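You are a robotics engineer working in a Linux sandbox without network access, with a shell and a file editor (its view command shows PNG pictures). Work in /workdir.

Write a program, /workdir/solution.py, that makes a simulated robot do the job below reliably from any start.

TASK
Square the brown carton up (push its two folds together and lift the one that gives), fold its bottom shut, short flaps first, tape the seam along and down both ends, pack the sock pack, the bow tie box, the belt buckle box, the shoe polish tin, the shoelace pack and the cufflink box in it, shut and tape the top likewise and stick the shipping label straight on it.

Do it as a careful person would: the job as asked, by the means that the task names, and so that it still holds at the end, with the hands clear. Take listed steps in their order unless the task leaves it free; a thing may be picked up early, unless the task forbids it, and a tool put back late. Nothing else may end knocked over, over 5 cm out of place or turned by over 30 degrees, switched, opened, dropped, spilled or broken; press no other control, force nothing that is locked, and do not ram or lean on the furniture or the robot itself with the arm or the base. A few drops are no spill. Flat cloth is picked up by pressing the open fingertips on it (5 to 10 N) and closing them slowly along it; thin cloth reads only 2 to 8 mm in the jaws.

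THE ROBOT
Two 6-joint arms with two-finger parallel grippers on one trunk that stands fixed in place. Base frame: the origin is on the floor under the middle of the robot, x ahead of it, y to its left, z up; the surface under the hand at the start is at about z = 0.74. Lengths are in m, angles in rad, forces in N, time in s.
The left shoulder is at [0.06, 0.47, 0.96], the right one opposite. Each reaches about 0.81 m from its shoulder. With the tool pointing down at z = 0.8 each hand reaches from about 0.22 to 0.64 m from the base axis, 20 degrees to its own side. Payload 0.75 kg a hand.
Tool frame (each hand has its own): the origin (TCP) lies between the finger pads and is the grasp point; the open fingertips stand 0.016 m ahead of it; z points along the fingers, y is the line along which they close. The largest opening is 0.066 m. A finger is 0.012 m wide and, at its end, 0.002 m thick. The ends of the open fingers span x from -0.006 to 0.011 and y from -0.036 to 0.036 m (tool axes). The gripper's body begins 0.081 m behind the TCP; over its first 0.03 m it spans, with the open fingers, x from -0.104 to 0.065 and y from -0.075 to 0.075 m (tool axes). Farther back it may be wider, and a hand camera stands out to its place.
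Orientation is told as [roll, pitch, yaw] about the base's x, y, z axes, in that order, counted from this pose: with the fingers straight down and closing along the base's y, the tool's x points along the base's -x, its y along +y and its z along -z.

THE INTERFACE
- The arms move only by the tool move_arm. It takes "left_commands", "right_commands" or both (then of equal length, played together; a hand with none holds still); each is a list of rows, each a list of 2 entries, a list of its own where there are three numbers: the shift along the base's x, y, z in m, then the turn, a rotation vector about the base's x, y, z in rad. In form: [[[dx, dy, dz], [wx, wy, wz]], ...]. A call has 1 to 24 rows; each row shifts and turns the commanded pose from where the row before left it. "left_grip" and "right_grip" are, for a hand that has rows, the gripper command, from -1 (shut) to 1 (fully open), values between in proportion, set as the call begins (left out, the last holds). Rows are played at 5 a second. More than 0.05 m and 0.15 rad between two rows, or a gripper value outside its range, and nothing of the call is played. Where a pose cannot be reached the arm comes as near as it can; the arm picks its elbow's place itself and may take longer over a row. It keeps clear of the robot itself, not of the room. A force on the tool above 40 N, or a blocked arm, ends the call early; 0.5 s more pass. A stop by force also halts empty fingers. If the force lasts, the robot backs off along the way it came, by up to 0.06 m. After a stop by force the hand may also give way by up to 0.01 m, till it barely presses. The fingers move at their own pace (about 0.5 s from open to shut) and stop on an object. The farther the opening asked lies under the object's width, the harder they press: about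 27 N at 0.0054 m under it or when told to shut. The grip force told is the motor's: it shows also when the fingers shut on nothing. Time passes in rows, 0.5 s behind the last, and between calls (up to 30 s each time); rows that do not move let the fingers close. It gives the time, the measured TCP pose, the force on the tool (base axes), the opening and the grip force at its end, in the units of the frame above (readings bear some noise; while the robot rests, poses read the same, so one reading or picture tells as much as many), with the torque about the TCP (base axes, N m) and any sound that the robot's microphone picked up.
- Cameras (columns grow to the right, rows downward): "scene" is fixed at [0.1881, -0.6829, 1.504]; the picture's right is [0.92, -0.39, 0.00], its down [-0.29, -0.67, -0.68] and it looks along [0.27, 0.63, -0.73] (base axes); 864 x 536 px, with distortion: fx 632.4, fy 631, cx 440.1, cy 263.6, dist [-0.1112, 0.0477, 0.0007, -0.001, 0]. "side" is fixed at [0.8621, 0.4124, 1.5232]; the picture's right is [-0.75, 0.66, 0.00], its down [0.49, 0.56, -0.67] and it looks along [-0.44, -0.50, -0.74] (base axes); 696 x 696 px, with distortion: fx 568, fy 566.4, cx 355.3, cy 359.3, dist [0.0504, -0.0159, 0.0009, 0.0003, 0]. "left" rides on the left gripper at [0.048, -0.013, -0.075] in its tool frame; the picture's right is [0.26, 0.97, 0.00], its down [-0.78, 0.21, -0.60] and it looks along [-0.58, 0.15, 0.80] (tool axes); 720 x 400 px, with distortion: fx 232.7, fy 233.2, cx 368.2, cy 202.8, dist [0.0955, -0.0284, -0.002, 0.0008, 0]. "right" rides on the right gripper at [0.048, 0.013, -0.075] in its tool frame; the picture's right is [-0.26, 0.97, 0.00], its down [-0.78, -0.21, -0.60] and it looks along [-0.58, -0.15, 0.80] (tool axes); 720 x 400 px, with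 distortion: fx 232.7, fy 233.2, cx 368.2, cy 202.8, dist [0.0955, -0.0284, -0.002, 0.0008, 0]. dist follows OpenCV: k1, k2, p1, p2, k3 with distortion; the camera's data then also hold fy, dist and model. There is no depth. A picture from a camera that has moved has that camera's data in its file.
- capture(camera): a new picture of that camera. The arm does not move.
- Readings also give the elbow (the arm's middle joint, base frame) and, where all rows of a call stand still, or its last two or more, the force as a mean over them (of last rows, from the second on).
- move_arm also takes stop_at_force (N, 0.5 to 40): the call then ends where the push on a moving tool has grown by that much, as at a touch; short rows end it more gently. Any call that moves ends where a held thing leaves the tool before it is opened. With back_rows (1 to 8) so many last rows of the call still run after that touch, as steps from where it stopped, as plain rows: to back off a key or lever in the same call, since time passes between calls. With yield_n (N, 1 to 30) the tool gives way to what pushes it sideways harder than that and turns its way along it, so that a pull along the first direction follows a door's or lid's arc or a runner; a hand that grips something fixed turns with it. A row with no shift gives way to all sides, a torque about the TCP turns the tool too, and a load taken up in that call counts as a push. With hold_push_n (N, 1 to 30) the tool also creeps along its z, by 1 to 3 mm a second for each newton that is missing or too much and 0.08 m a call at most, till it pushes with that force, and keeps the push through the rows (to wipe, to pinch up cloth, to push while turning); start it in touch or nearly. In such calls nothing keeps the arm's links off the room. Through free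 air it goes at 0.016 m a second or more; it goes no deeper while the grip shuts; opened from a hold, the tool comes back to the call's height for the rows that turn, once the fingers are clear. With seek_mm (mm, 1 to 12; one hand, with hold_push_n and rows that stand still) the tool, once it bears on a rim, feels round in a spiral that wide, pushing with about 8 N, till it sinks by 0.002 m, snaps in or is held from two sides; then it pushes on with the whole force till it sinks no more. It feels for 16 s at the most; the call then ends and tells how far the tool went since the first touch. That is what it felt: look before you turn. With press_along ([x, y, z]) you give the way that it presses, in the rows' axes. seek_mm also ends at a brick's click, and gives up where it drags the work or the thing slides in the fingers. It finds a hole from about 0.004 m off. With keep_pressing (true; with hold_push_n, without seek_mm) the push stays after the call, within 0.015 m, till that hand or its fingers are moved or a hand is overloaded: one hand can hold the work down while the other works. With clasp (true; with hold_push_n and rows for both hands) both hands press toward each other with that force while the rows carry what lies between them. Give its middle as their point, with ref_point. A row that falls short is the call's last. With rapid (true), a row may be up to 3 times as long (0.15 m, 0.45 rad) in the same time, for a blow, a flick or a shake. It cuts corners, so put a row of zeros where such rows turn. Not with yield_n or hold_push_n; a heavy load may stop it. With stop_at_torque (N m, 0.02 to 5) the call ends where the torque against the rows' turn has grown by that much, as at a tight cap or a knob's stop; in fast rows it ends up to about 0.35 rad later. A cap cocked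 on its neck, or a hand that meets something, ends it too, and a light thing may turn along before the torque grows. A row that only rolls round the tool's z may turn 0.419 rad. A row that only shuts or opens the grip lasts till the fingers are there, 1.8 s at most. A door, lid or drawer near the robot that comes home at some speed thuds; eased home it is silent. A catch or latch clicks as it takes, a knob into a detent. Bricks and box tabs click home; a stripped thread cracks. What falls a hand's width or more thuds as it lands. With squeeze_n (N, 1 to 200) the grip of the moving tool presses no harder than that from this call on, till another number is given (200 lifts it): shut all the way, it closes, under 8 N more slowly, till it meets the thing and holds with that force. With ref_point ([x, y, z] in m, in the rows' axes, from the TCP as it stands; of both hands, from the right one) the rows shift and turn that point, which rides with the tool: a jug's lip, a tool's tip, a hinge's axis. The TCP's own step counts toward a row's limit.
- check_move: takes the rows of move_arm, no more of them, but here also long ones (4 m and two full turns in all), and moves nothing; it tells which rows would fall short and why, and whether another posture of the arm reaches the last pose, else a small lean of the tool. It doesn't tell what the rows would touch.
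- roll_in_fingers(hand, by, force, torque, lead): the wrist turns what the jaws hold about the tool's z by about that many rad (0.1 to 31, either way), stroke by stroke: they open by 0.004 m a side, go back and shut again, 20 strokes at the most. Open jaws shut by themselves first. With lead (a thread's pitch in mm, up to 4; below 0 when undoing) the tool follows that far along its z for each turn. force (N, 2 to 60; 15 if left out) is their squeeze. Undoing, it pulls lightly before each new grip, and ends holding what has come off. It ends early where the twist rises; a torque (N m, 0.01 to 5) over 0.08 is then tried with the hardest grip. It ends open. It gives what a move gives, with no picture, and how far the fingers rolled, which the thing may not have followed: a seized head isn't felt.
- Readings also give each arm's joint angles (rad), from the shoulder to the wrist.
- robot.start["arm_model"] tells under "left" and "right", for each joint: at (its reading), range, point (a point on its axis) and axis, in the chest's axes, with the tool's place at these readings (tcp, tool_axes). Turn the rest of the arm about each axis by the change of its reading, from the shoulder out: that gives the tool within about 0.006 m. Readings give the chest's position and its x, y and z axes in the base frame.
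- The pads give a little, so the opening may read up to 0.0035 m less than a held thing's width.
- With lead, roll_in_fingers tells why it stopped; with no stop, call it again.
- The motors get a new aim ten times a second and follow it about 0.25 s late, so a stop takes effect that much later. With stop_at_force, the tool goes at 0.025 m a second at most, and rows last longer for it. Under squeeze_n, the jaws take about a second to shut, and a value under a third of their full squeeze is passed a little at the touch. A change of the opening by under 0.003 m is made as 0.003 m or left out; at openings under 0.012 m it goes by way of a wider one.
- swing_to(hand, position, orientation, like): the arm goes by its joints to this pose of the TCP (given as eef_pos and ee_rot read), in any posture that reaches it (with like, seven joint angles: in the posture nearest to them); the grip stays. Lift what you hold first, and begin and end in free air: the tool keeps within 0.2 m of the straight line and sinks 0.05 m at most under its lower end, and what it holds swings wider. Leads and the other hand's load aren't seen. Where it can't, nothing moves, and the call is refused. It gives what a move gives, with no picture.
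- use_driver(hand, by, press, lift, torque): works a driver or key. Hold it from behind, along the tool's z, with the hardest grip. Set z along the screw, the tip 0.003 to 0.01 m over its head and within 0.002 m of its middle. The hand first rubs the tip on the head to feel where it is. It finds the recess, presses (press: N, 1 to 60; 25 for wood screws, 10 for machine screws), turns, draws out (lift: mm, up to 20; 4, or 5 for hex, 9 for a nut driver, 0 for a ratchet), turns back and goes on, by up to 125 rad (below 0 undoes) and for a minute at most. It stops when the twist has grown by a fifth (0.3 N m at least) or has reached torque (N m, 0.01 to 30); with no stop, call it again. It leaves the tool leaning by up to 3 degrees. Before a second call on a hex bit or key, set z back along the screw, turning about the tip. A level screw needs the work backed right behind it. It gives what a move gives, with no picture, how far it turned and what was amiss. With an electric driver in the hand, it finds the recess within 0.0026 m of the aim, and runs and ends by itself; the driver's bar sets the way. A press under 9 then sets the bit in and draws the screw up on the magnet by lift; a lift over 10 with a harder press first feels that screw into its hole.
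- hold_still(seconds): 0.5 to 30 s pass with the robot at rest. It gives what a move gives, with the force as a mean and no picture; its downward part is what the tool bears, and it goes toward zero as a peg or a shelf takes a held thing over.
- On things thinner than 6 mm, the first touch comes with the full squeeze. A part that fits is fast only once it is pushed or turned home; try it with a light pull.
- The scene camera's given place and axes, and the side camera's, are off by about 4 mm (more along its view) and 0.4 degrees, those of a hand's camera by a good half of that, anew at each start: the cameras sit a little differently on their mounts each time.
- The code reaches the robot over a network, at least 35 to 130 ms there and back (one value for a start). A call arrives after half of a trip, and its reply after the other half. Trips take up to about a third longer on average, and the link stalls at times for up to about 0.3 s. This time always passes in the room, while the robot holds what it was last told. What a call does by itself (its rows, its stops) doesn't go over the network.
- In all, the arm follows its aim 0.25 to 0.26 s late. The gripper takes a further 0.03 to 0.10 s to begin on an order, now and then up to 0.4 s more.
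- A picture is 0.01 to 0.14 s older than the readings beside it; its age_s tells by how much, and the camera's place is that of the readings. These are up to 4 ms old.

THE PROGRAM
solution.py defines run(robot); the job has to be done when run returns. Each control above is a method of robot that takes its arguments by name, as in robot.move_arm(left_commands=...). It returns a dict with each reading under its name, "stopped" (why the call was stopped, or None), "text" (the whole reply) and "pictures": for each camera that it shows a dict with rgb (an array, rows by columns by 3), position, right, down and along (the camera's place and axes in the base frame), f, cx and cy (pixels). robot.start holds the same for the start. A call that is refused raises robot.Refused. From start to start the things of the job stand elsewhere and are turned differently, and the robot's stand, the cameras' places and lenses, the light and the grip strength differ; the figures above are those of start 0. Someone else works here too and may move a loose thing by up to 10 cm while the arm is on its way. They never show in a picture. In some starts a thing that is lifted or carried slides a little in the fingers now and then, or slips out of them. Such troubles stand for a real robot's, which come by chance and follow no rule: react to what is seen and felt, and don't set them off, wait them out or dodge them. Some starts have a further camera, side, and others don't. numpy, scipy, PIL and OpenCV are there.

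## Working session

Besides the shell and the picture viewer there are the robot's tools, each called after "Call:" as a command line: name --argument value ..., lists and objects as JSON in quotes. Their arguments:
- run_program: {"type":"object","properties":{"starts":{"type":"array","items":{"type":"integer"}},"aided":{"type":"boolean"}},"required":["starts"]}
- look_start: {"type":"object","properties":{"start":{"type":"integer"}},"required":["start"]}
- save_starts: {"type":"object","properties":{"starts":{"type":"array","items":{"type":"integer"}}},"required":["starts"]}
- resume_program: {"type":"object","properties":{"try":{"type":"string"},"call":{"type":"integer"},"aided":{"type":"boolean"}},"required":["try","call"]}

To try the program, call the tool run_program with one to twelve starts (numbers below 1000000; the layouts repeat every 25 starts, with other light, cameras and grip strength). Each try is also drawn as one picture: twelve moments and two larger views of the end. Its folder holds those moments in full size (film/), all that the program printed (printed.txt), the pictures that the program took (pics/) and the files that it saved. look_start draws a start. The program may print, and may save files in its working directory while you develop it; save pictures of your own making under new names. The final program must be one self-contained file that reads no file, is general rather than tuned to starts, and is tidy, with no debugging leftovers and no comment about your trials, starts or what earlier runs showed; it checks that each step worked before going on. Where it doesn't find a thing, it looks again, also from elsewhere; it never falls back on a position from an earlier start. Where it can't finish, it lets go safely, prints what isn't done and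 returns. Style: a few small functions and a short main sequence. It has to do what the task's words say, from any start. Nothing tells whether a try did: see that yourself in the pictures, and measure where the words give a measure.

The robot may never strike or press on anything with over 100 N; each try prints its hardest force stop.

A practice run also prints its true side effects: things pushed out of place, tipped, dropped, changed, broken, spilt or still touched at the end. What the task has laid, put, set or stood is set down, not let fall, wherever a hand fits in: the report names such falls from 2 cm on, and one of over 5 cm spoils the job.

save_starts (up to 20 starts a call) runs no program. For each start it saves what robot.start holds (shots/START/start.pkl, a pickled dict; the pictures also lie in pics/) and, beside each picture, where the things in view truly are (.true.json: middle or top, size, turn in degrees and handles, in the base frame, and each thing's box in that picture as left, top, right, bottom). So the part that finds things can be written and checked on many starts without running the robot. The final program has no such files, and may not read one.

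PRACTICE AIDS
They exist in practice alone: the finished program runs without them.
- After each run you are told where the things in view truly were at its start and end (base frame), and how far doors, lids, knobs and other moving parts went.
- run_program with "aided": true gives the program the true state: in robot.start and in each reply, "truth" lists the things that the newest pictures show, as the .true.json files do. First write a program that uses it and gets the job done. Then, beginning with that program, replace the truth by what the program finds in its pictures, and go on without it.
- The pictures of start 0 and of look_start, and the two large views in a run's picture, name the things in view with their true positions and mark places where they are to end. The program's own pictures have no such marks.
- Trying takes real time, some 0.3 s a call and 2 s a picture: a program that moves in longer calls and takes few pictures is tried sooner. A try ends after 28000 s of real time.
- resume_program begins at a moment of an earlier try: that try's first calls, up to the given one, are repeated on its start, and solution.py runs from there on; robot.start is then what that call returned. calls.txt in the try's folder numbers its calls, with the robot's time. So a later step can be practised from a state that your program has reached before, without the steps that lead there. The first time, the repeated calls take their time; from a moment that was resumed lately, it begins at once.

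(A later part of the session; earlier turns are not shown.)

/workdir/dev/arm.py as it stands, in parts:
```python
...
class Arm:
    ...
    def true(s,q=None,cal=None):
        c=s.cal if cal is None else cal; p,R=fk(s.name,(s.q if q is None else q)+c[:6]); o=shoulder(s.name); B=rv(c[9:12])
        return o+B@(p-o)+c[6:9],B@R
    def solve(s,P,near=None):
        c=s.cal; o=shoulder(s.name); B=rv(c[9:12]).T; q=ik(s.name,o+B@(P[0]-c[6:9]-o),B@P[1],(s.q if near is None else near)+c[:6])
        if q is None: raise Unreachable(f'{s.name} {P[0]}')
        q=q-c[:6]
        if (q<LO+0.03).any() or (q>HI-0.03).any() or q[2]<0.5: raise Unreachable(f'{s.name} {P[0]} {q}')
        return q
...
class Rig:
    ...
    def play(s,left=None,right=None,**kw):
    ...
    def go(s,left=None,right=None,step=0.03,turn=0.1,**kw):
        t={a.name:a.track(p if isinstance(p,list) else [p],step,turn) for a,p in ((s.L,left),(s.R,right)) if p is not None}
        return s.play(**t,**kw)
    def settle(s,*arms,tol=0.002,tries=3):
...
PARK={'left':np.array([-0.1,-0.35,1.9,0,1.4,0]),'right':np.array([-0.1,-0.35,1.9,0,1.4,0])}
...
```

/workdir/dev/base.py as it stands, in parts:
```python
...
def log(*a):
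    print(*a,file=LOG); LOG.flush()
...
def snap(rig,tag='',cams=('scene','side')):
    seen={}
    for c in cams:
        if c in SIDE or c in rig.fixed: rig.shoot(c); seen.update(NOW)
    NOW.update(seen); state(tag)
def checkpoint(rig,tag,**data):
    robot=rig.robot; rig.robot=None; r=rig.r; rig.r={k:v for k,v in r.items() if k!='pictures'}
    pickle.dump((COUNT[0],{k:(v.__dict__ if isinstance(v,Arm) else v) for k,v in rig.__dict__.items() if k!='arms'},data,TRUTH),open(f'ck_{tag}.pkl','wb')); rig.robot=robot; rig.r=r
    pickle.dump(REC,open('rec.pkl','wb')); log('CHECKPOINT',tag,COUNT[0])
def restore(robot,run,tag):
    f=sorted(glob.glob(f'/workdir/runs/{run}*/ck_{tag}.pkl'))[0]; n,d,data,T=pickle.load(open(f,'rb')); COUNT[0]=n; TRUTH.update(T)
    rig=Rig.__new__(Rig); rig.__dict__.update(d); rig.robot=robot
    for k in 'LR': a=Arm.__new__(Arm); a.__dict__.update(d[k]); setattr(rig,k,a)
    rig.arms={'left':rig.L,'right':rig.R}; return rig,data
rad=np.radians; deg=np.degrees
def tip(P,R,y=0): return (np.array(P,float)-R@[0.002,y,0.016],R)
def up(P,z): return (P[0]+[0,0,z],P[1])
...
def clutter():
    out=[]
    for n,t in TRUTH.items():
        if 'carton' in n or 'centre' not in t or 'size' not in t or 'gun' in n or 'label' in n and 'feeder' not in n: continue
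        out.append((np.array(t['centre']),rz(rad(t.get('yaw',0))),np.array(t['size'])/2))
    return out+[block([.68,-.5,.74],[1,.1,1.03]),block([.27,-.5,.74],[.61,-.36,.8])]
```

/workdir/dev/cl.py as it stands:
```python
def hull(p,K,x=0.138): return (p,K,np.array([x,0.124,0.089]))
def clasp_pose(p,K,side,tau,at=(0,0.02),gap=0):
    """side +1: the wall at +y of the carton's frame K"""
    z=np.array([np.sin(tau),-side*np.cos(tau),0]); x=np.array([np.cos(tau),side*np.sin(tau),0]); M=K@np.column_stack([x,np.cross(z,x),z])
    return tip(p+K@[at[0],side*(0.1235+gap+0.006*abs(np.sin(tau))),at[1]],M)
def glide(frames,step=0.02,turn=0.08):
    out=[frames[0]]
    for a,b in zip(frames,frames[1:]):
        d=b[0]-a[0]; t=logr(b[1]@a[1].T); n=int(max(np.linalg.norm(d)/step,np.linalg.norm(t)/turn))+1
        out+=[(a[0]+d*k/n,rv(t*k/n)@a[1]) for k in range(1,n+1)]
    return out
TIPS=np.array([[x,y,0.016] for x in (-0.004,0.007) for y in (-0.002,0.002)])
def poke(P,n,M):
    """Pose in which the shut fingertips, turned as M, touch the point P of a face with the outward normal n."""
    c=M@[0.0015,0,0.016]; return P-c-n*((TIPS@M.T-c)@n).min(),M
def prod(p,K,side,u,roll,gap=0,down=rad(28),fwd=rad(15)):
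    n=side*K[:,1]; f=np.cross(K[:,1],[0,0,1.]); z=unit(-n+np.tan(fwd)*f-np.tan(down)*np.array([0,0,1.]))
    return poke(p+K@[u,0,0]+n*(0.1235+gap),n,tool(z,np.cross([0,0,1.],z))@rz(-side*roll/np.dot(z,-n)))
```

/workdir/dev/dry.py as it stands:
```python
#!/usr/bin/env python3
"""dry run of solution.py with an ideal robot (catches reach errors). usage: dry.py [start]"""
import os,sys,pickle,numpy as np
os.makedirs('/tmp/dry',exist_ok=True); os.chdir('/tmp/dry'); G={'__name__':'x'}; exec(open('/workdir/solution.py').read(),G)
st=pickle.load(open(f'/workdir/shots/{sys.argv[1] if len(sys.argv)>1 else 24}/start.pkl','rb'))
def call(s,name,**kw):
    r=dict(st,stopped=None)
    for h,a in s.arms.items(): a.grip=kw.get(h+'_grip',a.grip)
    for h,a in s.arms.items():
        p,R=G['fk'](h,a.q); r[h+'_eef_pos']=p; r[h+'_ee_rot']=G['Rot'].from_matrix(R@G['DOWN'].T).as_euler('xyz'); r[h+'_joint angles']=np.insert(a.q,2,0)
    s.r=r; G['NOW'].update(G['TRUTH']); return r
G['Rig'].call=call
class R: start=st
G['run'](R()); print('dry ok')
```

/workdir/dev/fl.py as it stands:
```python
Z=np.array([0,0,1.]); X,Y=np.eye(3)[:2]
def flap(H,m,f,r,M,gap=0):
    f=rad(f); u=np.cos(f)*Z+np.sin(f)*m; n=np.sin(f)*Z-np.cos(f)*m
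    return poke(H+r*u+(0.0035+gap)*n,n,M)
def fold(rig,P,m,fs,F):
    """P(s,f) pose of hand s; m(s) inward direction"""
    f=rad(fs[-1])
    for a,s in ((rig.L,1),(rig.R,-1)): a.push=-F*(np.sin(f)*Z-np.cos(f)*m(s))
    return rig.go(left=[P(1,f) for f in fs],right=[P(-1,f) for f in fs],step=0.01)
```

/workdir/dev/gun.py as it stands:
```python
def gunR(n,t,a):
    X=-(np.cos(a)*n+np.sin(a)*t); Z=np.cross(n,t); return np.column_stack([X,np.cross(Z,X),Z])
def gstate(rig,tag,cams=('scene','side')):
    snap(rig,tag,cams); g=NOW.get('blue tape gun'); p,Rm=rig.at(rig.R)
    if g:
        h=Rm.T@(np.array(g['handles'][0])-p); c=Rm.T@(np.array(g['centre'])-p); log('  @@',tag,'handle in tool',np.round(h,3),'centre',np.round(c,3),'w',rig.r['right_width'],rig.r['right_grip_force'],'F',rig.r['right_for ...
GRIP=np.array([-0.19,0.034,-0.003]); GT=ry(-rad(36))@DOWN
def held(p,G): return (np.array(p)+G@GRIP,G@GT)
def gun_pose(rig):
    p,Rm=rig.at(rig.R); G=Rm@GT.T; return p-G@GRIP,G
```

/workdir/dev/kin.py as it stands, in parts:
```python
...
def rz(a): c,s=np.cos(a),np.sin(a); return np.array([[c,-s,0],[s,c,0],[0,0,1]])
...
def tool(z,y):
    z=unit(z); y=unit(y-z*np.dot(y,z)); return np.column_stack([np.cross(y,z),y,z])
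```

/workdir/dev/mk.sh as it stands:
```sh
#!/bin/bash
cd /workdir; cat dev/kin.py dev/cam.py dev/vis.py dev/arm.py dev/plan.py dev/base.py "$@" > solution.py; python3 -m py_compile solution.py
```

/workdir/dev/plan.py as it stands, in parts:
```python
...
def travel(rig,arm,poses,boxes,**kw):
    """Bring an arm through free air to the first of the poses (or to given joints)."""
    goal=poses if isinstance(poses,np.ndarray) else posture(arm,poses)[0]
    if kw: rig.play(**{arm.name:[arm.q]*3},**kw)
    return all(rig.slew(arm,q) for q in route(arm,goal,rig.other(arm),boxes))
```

```bash
cd /workdir; cat >> dev/gun.py <<'E'
GUN=np.array([[0,0,0,.03],[-.103,.059,0,.06],[-.045,.025,0,.035],[-.24,.034,0,.016],[-.285,.034,0,.016]])
def carry(a): a.held=np.column_stack([(GUN[:,:3]-GRIP)@GT,GUN[:,3]])
def fetch(rig,obs):
    R=rig.R; g0=np.array([0.587,-0.481,0.769]); G0=rz(rad(5)); P=held(g0,G0)
    travel(rig,R,R.solve(up(P,0.06),np.array([0,0,1.5,0,-1,0])),obs,right_grip=0.6); rig.go(right=P,step=0.01); rig.settle(R)
    rig.play(right=[R.q]*5,right_grip=-1); R.push=np.array([0,0,3.]); rig.go(right=up(P,0.2),step=0.015); carry(R)
E
cat > dev/e16.py <<'E'
def run(robot):
    rig,d=restore(robot,'039','open'); L,R=rig.L,rig.R; K=rz(rad(-3)); o=np.array([0.393,-0.081,0.9345]); obs=clutter()+[(o-[0,0,.07],K,np.array([.089,.124,.125]))]; t=K[:,1]
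    rig.go(left=up(L.true(),0.06),right=up(R.true(),0.06)); travel(rig,R,PARK['right'],obs)
    M=K@tool([0,-1,-1],X); hold=lambda h:tip(o+t*0.085+Z*h,M)
    travel(rig,L,[hold(0.08),hold(0)],obs,left_grip=1); L.push=np.array([0,0,-13.]); rig.go(left=hold(0),step=0.01); snap(rig,'hold')
    fetch(rig,obs); Q=lambda s,h,a=0:held(o+t*s+Z*h,gunR(Z,t,rad(a)))
    travel(rig,R,[Q(-0.17,-0.05),Q(-.135,0.012),Q(-0.05,0.012)],obs); rig.settle(R); gstate(rig,'ready',['side','scene','left']); checkpoint(rig,'ready')
    rig.go(right=Q(-0.135,-0.05),step=0.008); R.push=3*Z+4*t; rig.play(right=[R.q]*4); gstate(rig,'wall',['side','scene'])
    rig.go(right=Q(-0.135,-0.005),step=0.008); gstate(rig,'up',['side','scene'])
    R.push=-2*Z+2*t; rig.go(right=[Q(-0.131,0.007),Q(-0.12,0.011)],step=0.005); R.push=-3*Z; rig.go(right=Q(-0.04,0.011),step=0.008); gstate(rig,'top',['side','scene','left']); checkpoint(rig,'top')
E
dev/mk.sh dev/cl.py dev/gun.py dev/fl.py dev/e16.py; python3 dev/dry.py 2>&1 | tail -3
```

```text
dry ok
```

Call:
resume_program --try "039_start24" --call 138 --aided true

```text
start 24: the program ran to its end; ended at 266 s after 35 calls; force stops 0; side effects: prize carton back bottom is still touched; prize carton front bottom is still touched; tape gun is still touched; picture: runs/040_start24/film.png
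truly, at the start (base frame, m): brown carton middle [0.43, -0.035, 0.742], turned -90.0 degrees; sock pack middle [0.289, 0.184, 0.759], turned 62.0 degrees; brown carton inside top [0.383, -0.035, 0.828], turned -90.0 degrees; bow tie box middle [0.507, 0.162, 0.753], turned 92.0 degrees; belt buckle box middle [0.39, 0.277, 0.752], turned -87.0 degrees; shoe polish tin middle [0.467, 0.264, 0.751], turned 97.0 degrees; shoelace pack middle [0.601, 0.116, 0.75], turned -1.0 degrees; cufflink box middle [0.305, 0.275, 0.755], turned -95.0 degrees; shipping label middle [0.59, 0.225, 0.815], turned -90.0 degrees; small sail middle [0.355, 0.381, 0.779], turned -90.0 degrees; small sail middle [0.355, 0.436, 0.779], turned -90.0 degrees; topmast middle [0.49, 0.355, 0.783], turned -70.0 degrees; brown carton front bottom flap middle [0.334, -0.035, 0.742], turned to 0.0 degrees (shut 90.0, open 0.0); brown carton back bottom flap middle [0.334, -0.205, 0.752], turned to 0.0 degrees (shut 90.0, open 0.0); brown carton left bottom flap middle [0.338, 0.0, 0.749], turned to 0.0 degrees (shut 90.0, open 0.0); brown carton back wall middle [0.43, -0.205, 0.752], turned to 178.0 degrees (shut 90.0, open 0.0)
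truly, at the end (base frame, m): brown carton middle [0.311, -0.076, 0.879], turned -92.0 degrees; sock pack middle [0.289, 0.184, 0.759], turned 62.0 degrees; brown carton inside top [0.397, -0.078, 0.926], turned -92.0 degrees; bow tie box middle [0.507, 0.163, 0.753], turned 92.0 degrees; belt buckle box middle [0.39, 0.277, 0.752], turned -87.0 degrees; shoe polish tin middle [0.467, 0.264, 0.751], turned 97.0 degrees; shoelace pack middle [0.603, 0.117, 0.75], turned -2.0 degrees; cufflink box middle [0.305, 0.275, 0.755], turned -95.0 degrees; shipping label middle [0.59, 0.225, 0.815], turned -90.0 degrees; brown carton left bottom flap middle [0.398, -0.003, 0.926], turned to 92.9 degrees (shut 90.0, open 0.0); brown carton left wall middle [0.401, 0.04, 0.879], turned to 87.9 degrees (shut 90.0, open 0.0); blue tape gun middle [0.406, -0.212, 1.08], turned -96.0 degrees; brown carton front bottom flap middle [0.354, -0.077, 0.932], turned to 90.3 degrees (shut 90.0, open 0.0); brown carton back bottom flap middle [0.441, -0.086, 0.932], turned to 90.3 degrees (shut 90.0, open 0.0); brown carton back wall middle [0.484, -0.087, 0.879], turned to 92.1 degrees (shut 90.0, open 0.0); brown carton left top flap middle [0.401, 0.04, 0.786], turned to 0.0 degrees (shut 90.0, open 0.0)
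truly, parts that move: brown carton front bottom flap turns from 90 (shut) to 0 (open) degrees: 0 at the start, 0 to 90.3 on the way, 90.3 at the end; brown carton back bottom flap turns from 90 (shut) to 0 (open) degrees: 0 at the start, 0 to 90.3 on the way, 90.3 at the end; brown carton left bottom flap turns from 90 (shut) to 0 (open) degrees: 0 at the start, 0 to 154.8 on the way, 92.9 at the end; brown carton back wall turns from 90 (shut) to 0 (open) degrees: 178 at the start, 91.3 to 178 on the way, 92.1 at the end; brown carton right bottom flap turns from 90 (shut) to 0 (open) degrees: 0 at the start, 0 to 148.2 on the way, 90.1 at the end; brown carton right wall turns from 90 (shut) to 0 (open) degrees: 88.7 at the start, 87.7 to 88.7 on the way, 87.7 at the end; brown carton left wall turns from 90 (shut) to 0 (open) degrees: 88.7 at the start, 87.7 to 88.7 on the way, 87.9 at the end; brown carton left top flap turns from 90 (shut) to 0 (open) degrees: 0 at the start, 0 to 0 on the way, 0 at the end
```

```bash
cd /workdir; W=190 dev/lg '## [0-9]|!!|CHECK|@@' | head -40;  python3 dev/mont.py 0 side 1.0 3 200,170,650,570
```

```text
 ## 146 hold ([0.311,-0.076,0.879],-92.0,90) inside [0.397,-0.078,0.926] | wall . 87.8 | bot 90.3 92.9 90.3 90.1 | top . 0 . . | gun None
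 ## 161 ready ([0.31,-0.076,0.879],-92.0,90) inside [0.397,-0.079,0.926] | wall . 87.9 | bot 90.3 92.9 90.3 . | top . 0 . . | gun ([0.388,-0.302,1.024],-2.0,95,[[0.38,-0.285,1.117]])
 @@ ready handle in tool [ 0.031 -0.001 -0.03 ] centre [-0.039 0.017 0.031] w 0.0217 28.0 F [-0.9,1.6,-0.3] []
CHECKPOINT ready 161
 ## 165 wall ([0.31,-0.076,0.879],-92.0,90) inside [0.397,-0.079,0.926] | wall . 87.9 | bot 90.3 92.9 90.3 . | top . 0 . . | gun ([0.389,-0.266,1.025],-14.0,95,[[0.382,-0.246,1.117]])
 @@ wall handle in tool [ 0.031 -0.001 -0.029] centre [-0.039 0.018 0.031] w 0.0217 27.7 F [-0.1,-2.1,-2.9] []
 ## 168 up ([0.31,-0.076,0.879],-92.0,90) inside [0.397,-0.079,0.926] | wall . 87.9 | bot 90.3 92.9 90.3 . | top . 0 . . | gun ([0.388,-0.265,1.068],-16.0,95,[[0.38,-0.246,1.161]])
 @@ up handle in tool [ 0.031 -0.001 -0.03 ] centre [-0.039 0.017 0.031] w 0.0217 28.6 F [0.0,-0.6,-10.7] []
 !! ['heard: rip']
 ## 173 top ([0.311,-0.076,0.879],-92.0,90) inside [0.397,-0.078,0.926] | wall . 87.9 | bot 90.3 92.9 90.3 . | top . 0 . . | gun ([0.406,-0.212,1.08],-96.0,86,[[0.407,-0.161,1.161]])
 @@ top handle in tool [ 0.031 -0.012 -0.025] centre [-0.035 0.033 0.028] w 0.0276 27.9 F [-3.2,-17.5,-7.6] []
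CHECKPOINT top 173
/workdir/runs/040_start24 6
```

View /workdir/v/m.png

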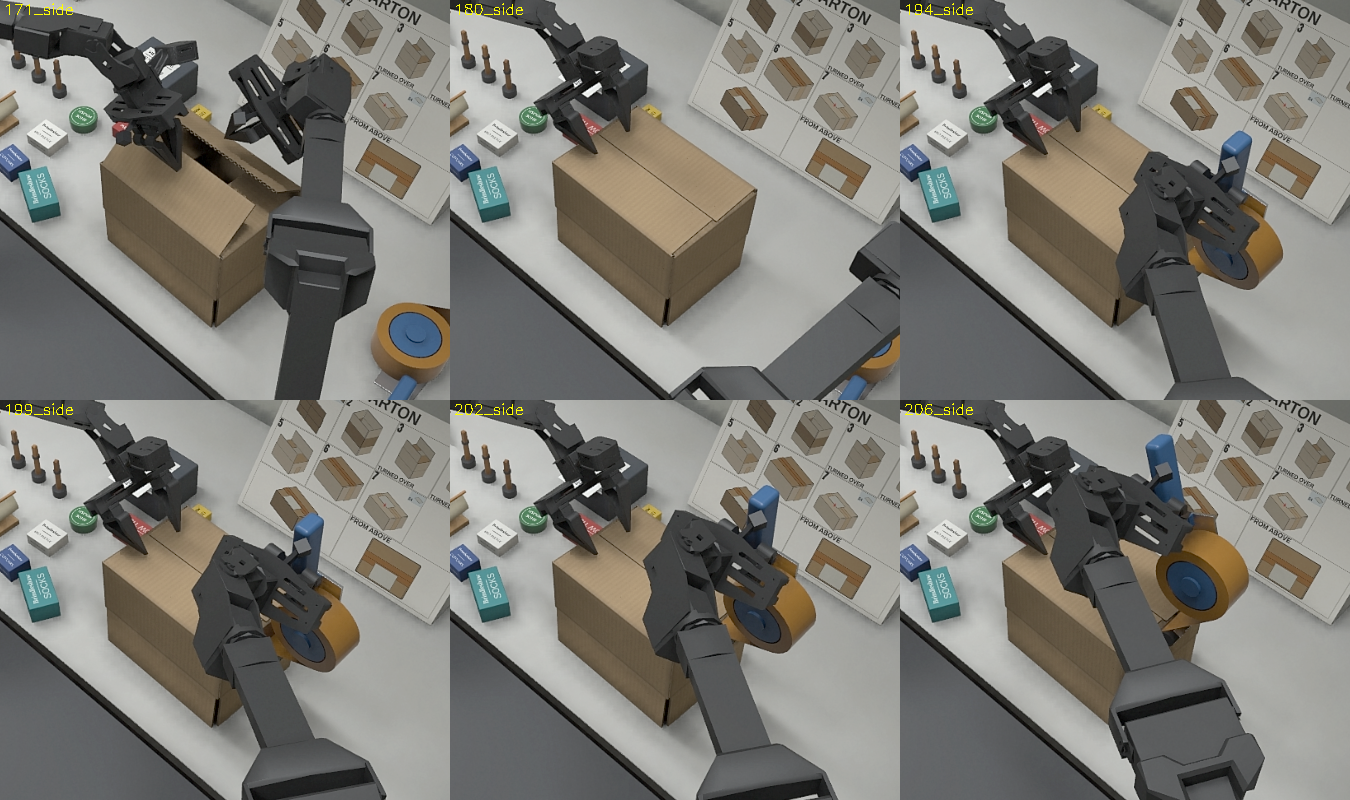

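```bash
cd /workdir; W=170 dev/lg '^1[56][0-9] r at|^17. r at|!!' | tail -12; python3 - <<'E'
import cv2,numpy as np,glob
fs=sorted(glob.glob('runs/040_start24/pics/*.png')); print([f.split('/')[-1][:-4] for f in fs])
g=lambda im:(255*(im/255.)**0.65).astype(np.uint8)
S=[f for f in fs if 'scene' in f][-3:]; 
a=[cv2.resize(g(cv2.imread(f))[100:400,330:680],None,fx=1.4,fy=1.4,interpolation=cv2.INTER_CUBIC) for f in S]
b=cv2.resize(g(cv2.imread([f for f in fs if 'side' in f][-1]))[300:480,390:570],(500,500),interpolation=cv2.INTER_CUBIC)
c=cv2.resize(g(cv2.imread([f for f in fs if 'left' in f][-1])),(900,500))
cv2.imwrite('v/m.png',np.vstack([np.hstack(a)[:,:1400],np.hstack([b,c])]))
E
```

```text
153 r at [ 0.415 -0.451 1.103] err [ -4 -16 -78] rot [ 633 109 -232] F [1.0,0.0,-9.2] w 0.0217 q [ 0.39 -0.53 2.27 -1.02 0.69 -1.3 ]
154 r at [ 0.416 -0.436 1.18 ] err [-4 -2 -1] rot [ 2 -1 -2] F [2.5,-0.6,-9.3] w 0.0217 q [ 0.52 -0.58 2.21 -1.36 0.77 -1.68]
155 r at [ 0.385 -0.285 1.073] err [ 0 0 -1] rot [-13 0 8] F [-4.6,-5.5,-8.0] w 0.0217 q [ 0.91 -0.31 2.13 -1.02 0.93 -1.75]
156 r at [ 0.384 -0.283 1.073] err [-1 2 -1] rot [3 9 2] F [-3.8,-4.2,-6.5] w 0.0217 q [ 0.91 -0.31 2.12 -1. 0.93 -1.75]
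157 r at [ 0.385 -0.286 1.077] err [-1 -2 2] rot [ 3 -6 -9] F [5.3,7.4,-1.4] w 0.0217 q [ 0.91 -0.32 2.13 -1.02 0.94 -1.73]
158 r at [ 0.387 -0.286 1.074] err [ 1 -1 0] rot [10 -6 5] F [-0.9,1.6,-0.3] w 0.0217 q [ 0.9 -0.32 2.14 -1.02 0.91 -1.74]
162 r at [ 0.388 -0.251 1.073] err [ 1 -1 -1] rot [ 0 -5 2] F [-3.4,-7.7,-6.5] w 0.0217 q [ 0.97 -0.22 2.04 -1.04 0.97 -1.68]
163 r at [ 0.388 -0.248 1.074] err [0 2 0] rot [-6 -9 9] F [-0.1,-2.1,-2.9] w 0.0217 q [ 0.98 -0.21 2.04 -1.04 0.97 -1.69]
166 r at [ 0.386 -0.247 1.118] err [-1 3 -1] rot [-10 -4 27] F [0.0,-0.6,-10.7] w 0.0217 q [ 0.98 -0.25 1.92 -0.96 1.05 -1.85]
169 r at [ 0.391 -0.24 1.124] err [ 3 -5 -11] rot [-29 12 -4] F [-3.5,-11.1,-7.8] w 0.0218 q [ 0.99 -0.2 1.84 -0.94 1.11 -1.87]
170 r at [ 0.408 -0.176 1.122] err [ 15 -20 -13] rot [-73 6 -31] F [-3.2,-17.5,-7.6] w 0.0276 q [ 1.06 0.04 1.59 -0.98 1.23 -1.84]
 !! ['heard: rip']
['171_side', '179_scene', '180_side', '194_side', '195_scene', '196_left', '199_side', '200_scene', '202_side', '203_scene', '206_side', '207_scene', '208_left']
```

View /workdir/v/m.png

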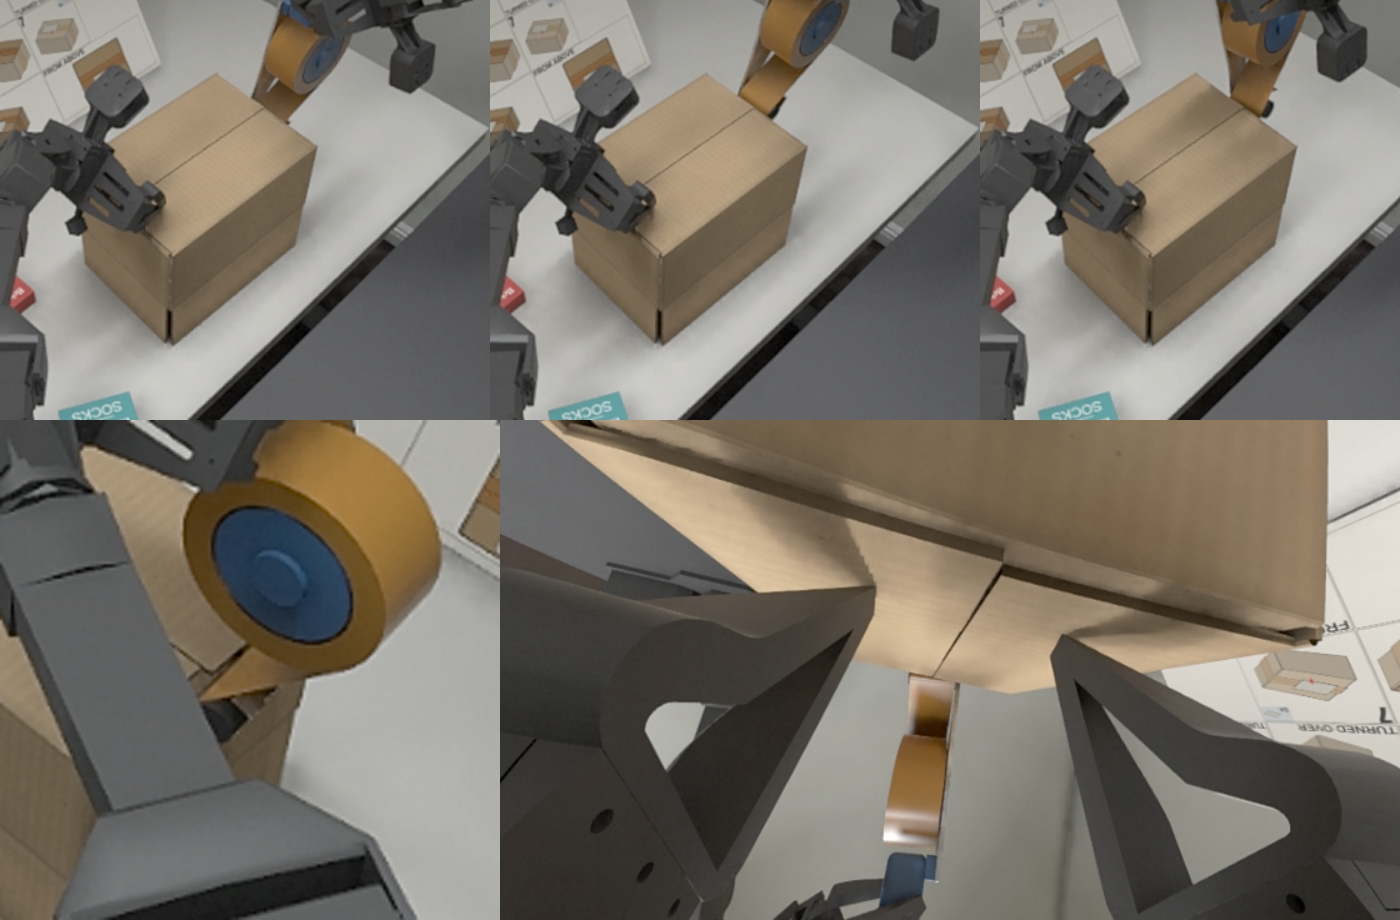

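```bash
cd /workdir; cat > dev/e17.py <<'E'
def run(robot):
    rig,d=restore(robot,'040','ready'); L,R=rig.L,rig.R; K=rz(rad(-3)); o=np.array([0.397,-0.081,0.9345]); t=K[:,1]
    Q=lambda s,h,a=0:held(o+t*s+Z*h,gunR(Z,t,rad(a)))
    rig.go(right=Q(-0.135,-0.05),step=0.008); R.push=3*Z+4*t; rig.play(right=[R.q]*4)
    for h in (-0.03,-0.01,0.005,0.017): rig.go(right=Q(-0.135,h),step=0.008)
    gstate(rig,'up',['side','scene']); R.push=3*Z; rig.go(right=[Q(-0.125,0.02),Q(-0.11,0.015)],step=0.005); gstate(rig,'over',['side','scene']); R.push=-1*Z
    for s in (-0.1,-0.08,-0.06,-0.04,-0.02): rig.go(right=Q(s,0.011),step=0.008)
    gstate(rig,'top',['side','scene','left']); checkpoint(rig,'top')
E
dev/mk.sh dev/cl.py dev/gun.py dev/fl.py dev/e17.py; python3 dev/dry.py 2>&1 | tail -3
cat > dev/tv.py <<'E'
import cv2,numpy as np,glob,sys,os
run=sorted(glob.glob('/workdir/runs/*'))[-1]; fs=sorted(glob.glob(run+'/pics/*.png')); n=int(sys.argv[1]) if len(sys.argv)>1 else 3
g=lambda im:(255*(im/255.)**0.65).astype(np.uint8)
A=[cv2.resize(g(cv2.imread(f))[110:330,380:630],(460,405),interpolation=cv2.INTER_CUBIC) for f in fs if 'scene' in f][-n:]
B=[cv2.resize(g(cv2.imread(f))[270:500,290:550],(460,405),interpolation=cv2.INTER_CUBIC) for f in fs if 'side' in f][-n:]
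cv2.imwrite('/workdir/v/m.png',np.vstack([np.hstack(A),np.hstack(B)]))
E
```

```text
dry ok
```

Call:
resume_program --try "040_start24" --call 161 --aided true

```text
start 24: the program ran to its end; ended at 271 s after 19 calls; force stops 0; side effects: prize carton back bottom is still touched; prize carton front bottom is still touched; tape gun is still touched; picture: runs/041_start24/film.png
truly, at the start (base frame, m): brown carton middle [0.43, -0.035, 0.742], turned -90.0 degrees; sock pack middle [0.289, 0.184, 0.759], turned 62.0 degrees; brown carton inside top [0.383, -0.035, 0.828], turned -90.0 degrees; bow tie box middle [0.507, 0.162, 0.753], turned 92.0 degrees; belt buckle box middle [0.39, 0.277, 0.752], turned -87.0 degrees; shoe polish tin middle [0.467, 0.264, 0.751], turned 97.0 degrees; shoelace pack middle [0.601, 0.116, 0.75], turned -1.0 degrees; cufflink box middle [0.305, 0.275, 0.755], turned -95.0 degrees; shipping label middle [0.59, 0.225, 0.815], turned -90.0 degrees; small sail middle [0.355, 0.381, 0.779], turned -90.0 degrees; small sail middle [0.355, 0.436, 0.779], turned -90.0 degrees; topmast middle [0.49, 0.355, 0.783], turned -70.0 degrees; brown carton front bottom flap middle [0.334, -0.035, 0.742], turned to 0.0 degrees (shut 90.0, open 0.0); brown carton back bottom flap middle [0.334, -0.205, 0.752], turned to 0.0 degrees (shut 90.0, open 0.0); brown carton left bottom flap middle [0.338, 0.0, 0.749], turned to 0.0 degrees (shut 90.0, open 0.0); brown carton back wall middle [0.43, -0.205, 0.752], turned to 178.0 degrees (shut 90.0, open 0.0)
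truly, at the end (base frame, m): brown carton middle [0.31, -0.076, 0.879], turned -92.0 degrees; sock pack middle [0.289, 0.184, 0.759], turned 62.0 degrees; brown carton inside top [0.397, -0.079, 0.926], turned -92.0 degrees; bow tie box middle [0.507, 0.163, 0.753], turned 92.0 degrees; belt buckle box middle [0.39, 0.277, 0.752], turned -87.0 degrees; shoe polish tin middle [0.467, 0.264, 0.751], turned 97.0 degrees; shoelace pack middle [0.603, 0.117, 0.75], turned -2.0 degrees; cufflink box middle [0.305, 0.275, 0.755], turned -95.0 degrees; shipping label middle [0.59, 0.225, 0.815], turned -90.0 degrees; brown carton left bottom flap middle [0.398, -0.003, 0.926], turned to 92.9 degrees (shut 90.0, open 0.0); brown carton left wall middle [0.401, 0.04, 0.879], turned to 88.0 degrees (shut 90.0, open 0.0); blue tape gun middle [0.405, -0.156, 1.088], turned -11.0 degrees; brown carton front bottom flap middle [0.354, -0.077, 0.932], turned to 90.3 degrees (shut 90.0, open 0.0); brown carton back bottom flap middle [0.441, -0.086, 0.932], turned to 90.3 degrees (shut 90.0, open 0.0); brown carton back wall middle [0.484, -0.087, 0.879], turned to 92.0 degrees (shut 90.0, open 0.0); brown carton left top flap middle [0.401, 0.04, 0.786], turned to 0.0 degrees (shut 90.0, open 0.0)
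truly, parts that move: brown carton front bottom flap turns from 90 (shut) to 0 (open) degrees: 0 at the start, 0 to 90.3 on the way, 90.3 at the end; brown carton back bottom flap turns from 90 (shut) to 0 (open) degrees: 0 at the start, 0 to 90.3 on the way, 90.3 at the end; brown carton left bottom flap turns from 90 (shut) to 0 (open) degrees: 0 at the start, 0 to 92.9 on the way, 92.9 at the end; brown carton back wall turns from 90 (shut) to 0 (open) degrees: 178 at the start, 92 to 178 on the way, 92 at the end; brown carton right bottom flap turns from 90 (shut) to 0 (open) degrees: 89.2 at the start, 89.2 to 90.1 on the way, 90.1 at the end; brown carton left wall turns from 90 (shut) to 0 (open) degrees: 87.7 at the start, 87.7 to 88 on the way, 88 at the end; brown carton right wall turns from 90 (shut) to 0 (open) degrees: 87.7 at the start, 87.7 to 87.7 on the way, 87.7 at the end; brown carton left top flap turns from 90 (shut) to 0 (open) degrees: 0 at the start, 0 to 0 on the way, 0 at the end
```

```bash
cd /workdir; W=130 dev/lg ' r at|!!|@@' | tail -22; python3 dev/tv.py
```

```text
162 r at [ 0.392 -0.251 1.074] err [ 1 -1 0] rot [ 1 -3 2] F [-2.8,-7.1,-6.8] w 0.0217 q [ 0.96 -0.21 2.03 -1.03 0.96 -1.7 ]
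163 r at [ 0.391 -0.249 1.074] err [0 1 0] rot [-4 -8 5] F [-2.4,-6.2,-4.0] w 0.0217 q [ 0.97 -0.21 2.03 -1.04 0.97 -1.69]
164 r at [ 0.388 -0.248 1.094] err [-3 2 0] rot [-7 1 26] F [-0.1,-0.4,-10.2] w 0.0217 q [ 0.97 -0.23 1.98 -0.99 1. -1.78]
165 r at [ 0.39 -0.248 1.114] err [-2 2 0] rot [-2 -6 14] F [1.6,-1.0,-10.6] w 0.0217 q [ 0.97 -0.24 1.93 -0.97 1.04 -1.83]
166 r at [ 0.388 -0.245 1.13 ] err [-3 5 0] rot [ 8 -8 22] F [0.2,0.8,-8.8] w 0.0217 q [ 0.98 -0.24 1.88 -0.94 1.07 -1.87]
167 r at [ 0.388 -0.244 1.141] err [-3 6 0] rot [ 7 -7 28] F [0.9,1.2,-9.9] w 0.0217 q [ 0.98 -0.24 1.84 -0.93 1.09 -1.91]
 @@ up handle in tool [ 0.031 -0.001 -0.03 ] centre [-0.039 0.017 0.031] w 0.0217 28.3 F [0.9,1.2,-9.9] []
170 r at [ 0.394 -0.227 1.138] err [ 1 -2 -1] rot [ 1 -10 5] F [-3.0,-7.0,-7.2] w 0.0217 q [ 1. -0.17 1.78 -0.95 1.12 -1.86]
 @@ over handle in tool [ 0.031 -0.001 -0.03 ] centre [-0.038 0.017 0.031] w 0.0217 28.5 F [-3.0,-7.0,-7.2] []
173 r at [ 0.397 -0.218 1.138] err [ 4 -3 2] rot [ 7 -15 -3] F [-2.3,-6.1,-0.5] w 0.0217 q [ 1.01 -0.14 1.76 -0.96 1.13 -1.84]
174 r at [ 0.397 -0.198 1.138] err [ 3 -3 2] rot [ 2 -14 -5] F [-2.2,-7.2,-2.0] w 0.0217 q [ 1.04 -0.09 1.69 -0.96 1.16 -1.83]
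175 r at [ 0.398 -0.177 1.138] err [ 3 -2 2] rot [ 0 -16 -1] F [-2.5,-7.0,-2.1] w 0.0217 q [ 1.07 -0.02 1.62 -0.97 1.18 -1.82]
176 r at [ 0.4 -0.157 1.137] err [ 4 -2 2] rot [ -1 -17 -3] F [-2.5,-7.2,-2.4] w 0.0217 q [ 1.09 0.04 1.55 -0.97 1.21 -1.82]
177 r at [ 0.402 -0.139 1.137] err [ 5 -3 2] rot [ -1 -15 -5] F [-4.7,-9.3,-2.6] w 0.0217 q [ 1.11 0.1 1.47 -0.97 1.24 -1.82]
 @@ top handle in tool [ 0.033 -0.001 -0.029] centre [-0.038 0.017 0.032] w 0.0217 27.3 F [-4.7,-9.3,-2.6] []
```

View /workdir/v/m.png

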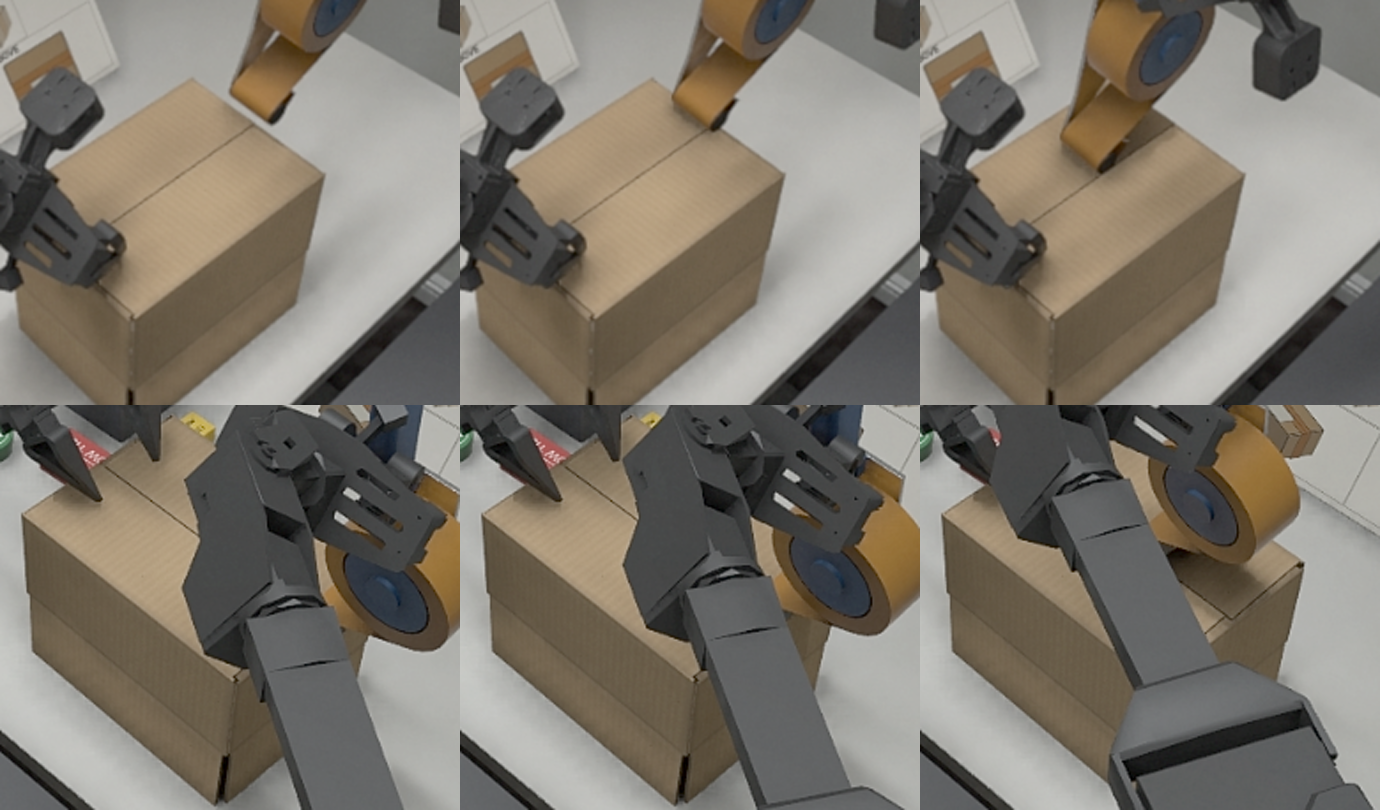

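```bash
cd /workdir; cat > dev/e17.py <<'E'
def run(robot):
    rig,d=restore(robot,'040','top'); L,R=rig.L,rig.R; K=rz(rad(-3)); o=np.array([0.397,-0.081,0.9345]); t=K[:,1]
    Q=lambda s,h,a=0:held(o+t*s+Z*h-0.012*X,gunR(Z,t,rad(a)))
    R.push=3*Z; rig.go(right=Q(-0.11,0.011),step=0.008); rig.go(right=Q(-0.125,0.03),step=0.008); gstate(rig,'up',['side','scene'])
    rig.go(right=Q(-0.1,0.03),step=0.008); R.push=-7*Z; rig.go(right=Q(-0.1,0.011),step=0.008)
    for s in (-0.08,-0.06,-0.04,-0.02): rig.go(right=Q(s,0.011),step=0.008)
    gstate(rig,'top',['side','scene']); R.push=3*Z;  rig.go(right=Q(-0.02,0.05),step=0.008); gstate(rig,'top',['side','scene'])
E
dev/mk.sh dev/cl.py dev/gun.py dev/fl.py dev/e17.py; python3 dev/dry.py 2>&1 | tail -3
```

```text
dry ok
```

Call:
resume_program --try "040_start24" --call 173 --aided true

```text
start 24: the program ran to its end; ended at 278 s after 15 calls; force stops 0; side effects: prize carton back bottom is still touched; prize carton front bottom is still touched; tape gun is still touched; picture: runs/042_start24/film.png
truly, at the start (base frame, m): brown carton middle [0.43, -0.035, 0.742], turned -90.0 degrees; sock pack middle [0.289, 0.184, 0.759], turned 62.0 degrees; brown carton inside top [0.383, -0.035, 0.828], turned -90.0 degrees; bow tie box middle [0.507, 0.162, 0.753], turned 92.0 degrees; belt buckle box middle [0.39, 0.277, 0.752], turned -87.0 degrees; shoe polish tin middle [0.467, 0.264, 0.751], turned 97.0 degrees; shoelace pack middle [0.601, 0.116, 0.75], turned -1.0 degrees; cufflink box middle [0.305, 0.275, 0.755], turned -95.0 degrees; shipping label middle [0.59, 0.225, 0.815], turned -90.0 degrees; small sail middle [0.355, 0.381, 0.779], turned -90.0 degrees; small sail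 middle [0.355, 0.436, 0.779], turned -90.0 degrees; topmast middle [0.49, 0.355, 0.783], turned -70.0 degrees; brown carton front bottom flap middle [0.334, -0.035, 0.742], turned to 0.0 degrees (shut 90.0, open 0.0); brown carton back bottom flap middle [0.334, -0.205, 0.752], turned to 0.0 degrees (shut 90.0, open 0.0); brown carton left bottom flap middle [0.338, 0.0, 0.749], turned to 0.0 degrees (shut 90.0, open 0.0); brown carton back wall middle [0.43, -0.205, 0.752], turned to 178.0 degrees (shut 90.0, open 0.0)
truly, at the end (base frame, m): brown carton middle [0.307, -0.076, 0.879], turned -92.0 degrees; sock pack middle [0.289, 0.184, 0.759], turned 62.0 degrees; brown carton inside top [0.393, -0.078, 0.926], turned -92.0 degrees; bow tie box middle [0.507, 0.163, 0.753], turned 92.0 degrees; belt buckle box middle [0.39, 0.277, 0.752], turned -87.0 degrees; shoe polish tin middle [0.467, 0.264, 0.751], turned 97.0 degrees; shoelace pack middle [0.603, 0.117, 0.75], turned -2.0 degrees; cufflink box middle [0.305, 0.275, 0.755], turned -95.0 degrees; shipping label middle [0.59, 0.225, 0.815], turned -90.0 degrees; brown carton left bottom flap middle [0.394, -0.003, 0.926], turned to 92.9 degrees (shut 90.0, open 0.0); brown carton left wall middle [0.397, 0.04, 0.879], turned to 87.9 degrees (shut 90.0, open 0.0); blue tape gun middle [0.384, -0.153, 1.116], turned 159.0 degrees; brown carton front bottom flap middle [0.35, -0.077, 0.932], turned to 90.3 degrees (shut 90.0, open 0.0); brown carton back bottom flap middle [0.437, -0.086, 0.932], turned to 90.3 degrees (shut 90.0, open 0.0); brown carton back wall middle [0.48, -0.087, 0.879], turned to 92.1 degrees (shut 90.0, open 0.0); brown carton left top flap middle [0.397, 0.04, 0.786], turned to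 0.0 degrees (shut 90.0, open 0.0)
truly, parts that move: brown carton front bottom flap turns from 90 (shut) to 0 (open) degrees: 0 at the start, 0 to 90.4 on the way, 90.3 at the end; brown carton back bottom flap turns from 90 (shut) to 0 (open) degrees: 0 at the start, 0 to 90.3 on the way, 90.3 at the end; brown carton left bottom flap turns from 90 (shut) to 0 (open) degrees: 0 at the start, 0 to 92.9 on the way, 92.9 at the end; brown carton back wall turns from 90 (shut) to 0 (open) degrees: 178 at the start, 92.1 to 178 on the way, 92.1 at the end; brown carton left wall turns from 90 (shut) to 0 (open) degrees: 87.9 at the start, 87.9 to 87.9 on the way, 87.9 at the end; brown carton left top flap turns from 90 (shut) to 0 (open) degrees: 0 at the start, 0 to 0 on the way, 0 at the end
```

```bash
cd /workdir; W=130 dev/lg ' r at|!!|@@' | tail -22; python3 dev/tv.py
```

```text
174 r at [ 0.381 -0.23 1.137] err [ 1 -5 1] rot [-5 -9 -3] F [3.4,6.6,-0.6] w 0.0226 q [ 1.04 -0.2 1.81 -0.96 1.15 -1.84]
175 r at [ 0.381 -0.243 1.154] err [ 1 -3 0] rot [ 9 -12 2] F [-0.2,1.1,-9.1] w 0.0218 q [ 1.01 -0.24 1.8 -0.93 1.15 -1.9 ]
 @@ up handle in tool [ 0.025 -0.002 -0.026] centre [-0.047 0.019 0.033] w 0.0218 28.3 F [-0.2,1.1,-9.1] []
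178 r at [ 0.384 -0.217 1.152] err [ 3 -2 -2] rot [ 4 -7 0] F [-3.4,-8.0,-8.2] w 0.0218 q [ 1.05 -0.16 1.72 -0.94 1.19 -1.87]
179 r at [ 0.387 -0.218 1.142] err [ 6 -3 7] rot [ 5 -41 -5] F [2.9,2.3,17.5] w 0.0218 q [ 1.05 -0.16 1.78 -0.99 1.15 -1.81]
 !! ['heard: rip']
180 r at [ 0.389 -0.198 1.142] err [ 7 -3 6] rot [ 6 -34 -12] F [-1.5,-5.7,9.1] w 0.0217 q [ 1.07 -0.1 1.71 -0.99 1.18 -1.8 ]
 !! ['heard: rip']
181 r at [ 0.391 -0.178 1.142] err [ 7 -3 6] rot [ 6 -31 -9] F [-1.0,-6.1,9.5] w 0.0217 q [ 1.09 -0.04 1.64 -0.99 1.2 -1.79]
 !! ['heard: rip']
182 r at [ 0.392 -0.16 1.142] err [ 8 -5 6] rot [ 1 -31 -10] F [-1.3,-6.7,8.0] w 0.0217 q [ 1.11 0.02 1.57 -0.99 1.23 -1.79]
 !! ['heard: rip']
183 r at [ 0.393 -0.139 1.141] err [ 8 -4 6] rot [ 7 -31 -13] F [-2.2,-7.8,8.4] w 0.0217 q [ 1.14 0.08 1.49 -0.99 1.25 -1.78]
 !! ['heard: rip']
 @@ top handle in tool [ 0.03 -0.001 -0.024] centre [-0.047 0.016 0.029] w 0.0217 27.5 F [-2.2,-7.8,8.4] []
186 r at [ 0.388 -0.137 1.172] err [ 3 -1 -3] rot [-3 0 3] F [-2.5,-7.2,-10.1] w 0.0218 q [ 1.14 0.09 1.36 -0.93 1.33 -1.91]
 @@ top handle in tool [ 0.03 0.001 -0.024] centre [-0.047 0.016 0.03 ] w 0.0218 28.4 F [-2.5,-7.2,-10.1] []
```

View /workdir/v/m.png

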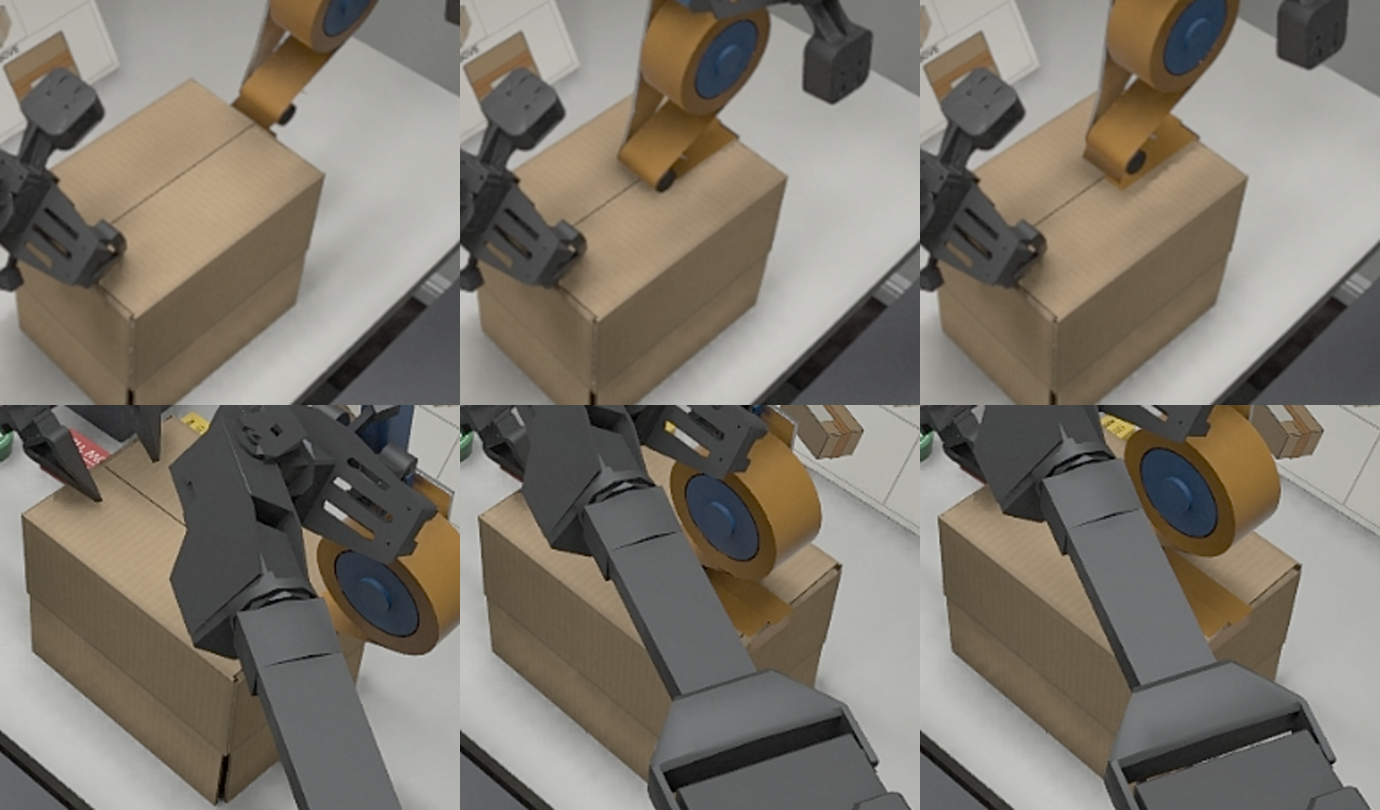

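```bash
cd /workdir; cat > dev/e17.py <<'E'
def run(robot):
    rig,d=restore(robot,'040','ready'); L,R=rig.L,rig.R; K=rz(rad(-3)); o=np.array([0.397,-0.081,0.9345]); t=K[:,1]
    Q=lambda s,h,a=0:held(o+t*s+Z*h-0.014*X,gunR(Z,t,rad(a)))
    rig.go(right=Q(-0.15,-0.075),step=0.008); rig.go(right=Q(-0.135,-0.075),step=0.008); h=-0.075
    for F in (5,7,9,11):
        R.push=3*Z+F*t; L.push=-13*Z-0.5*F*t; rig.play(right=[R.q]*3,left=[L.q]*3); h+=0.014; rig.go(right=Q(-0.135,h),step=0.005); log('!! F',F)
    gstate(rig,'up',['side','scene']); R.push=3*Z+3*t; L.push=-13*Z; rig.go(right=Q(-0.135,0.017),left=L.true(),step=0.008)
    R.push=3*Z; rig.go(right=[Q(-0.125,0.02),Q(-0.11,0.015)],step=0.005); gstate(rig,'over',['side','scene']); R.push=1*Z
    for s in (-0.1,-0.08,-0.06,-0.04,-0.02): rig.go(right=Q(s,0.011),step=0.008)
    R.push=3*Z;  rig.go(right=Q(-0.02,0.05),step=0.008); gstate(rig,'top',['side','scene']); checkpoint(rig,'top')
E
dev/mk.sh dev/cl.py dev/gun.py dev/fl.py dev/e17.py; python3 dev/dry.py 2>&1 | tail -3
```

```text
dry ok
```

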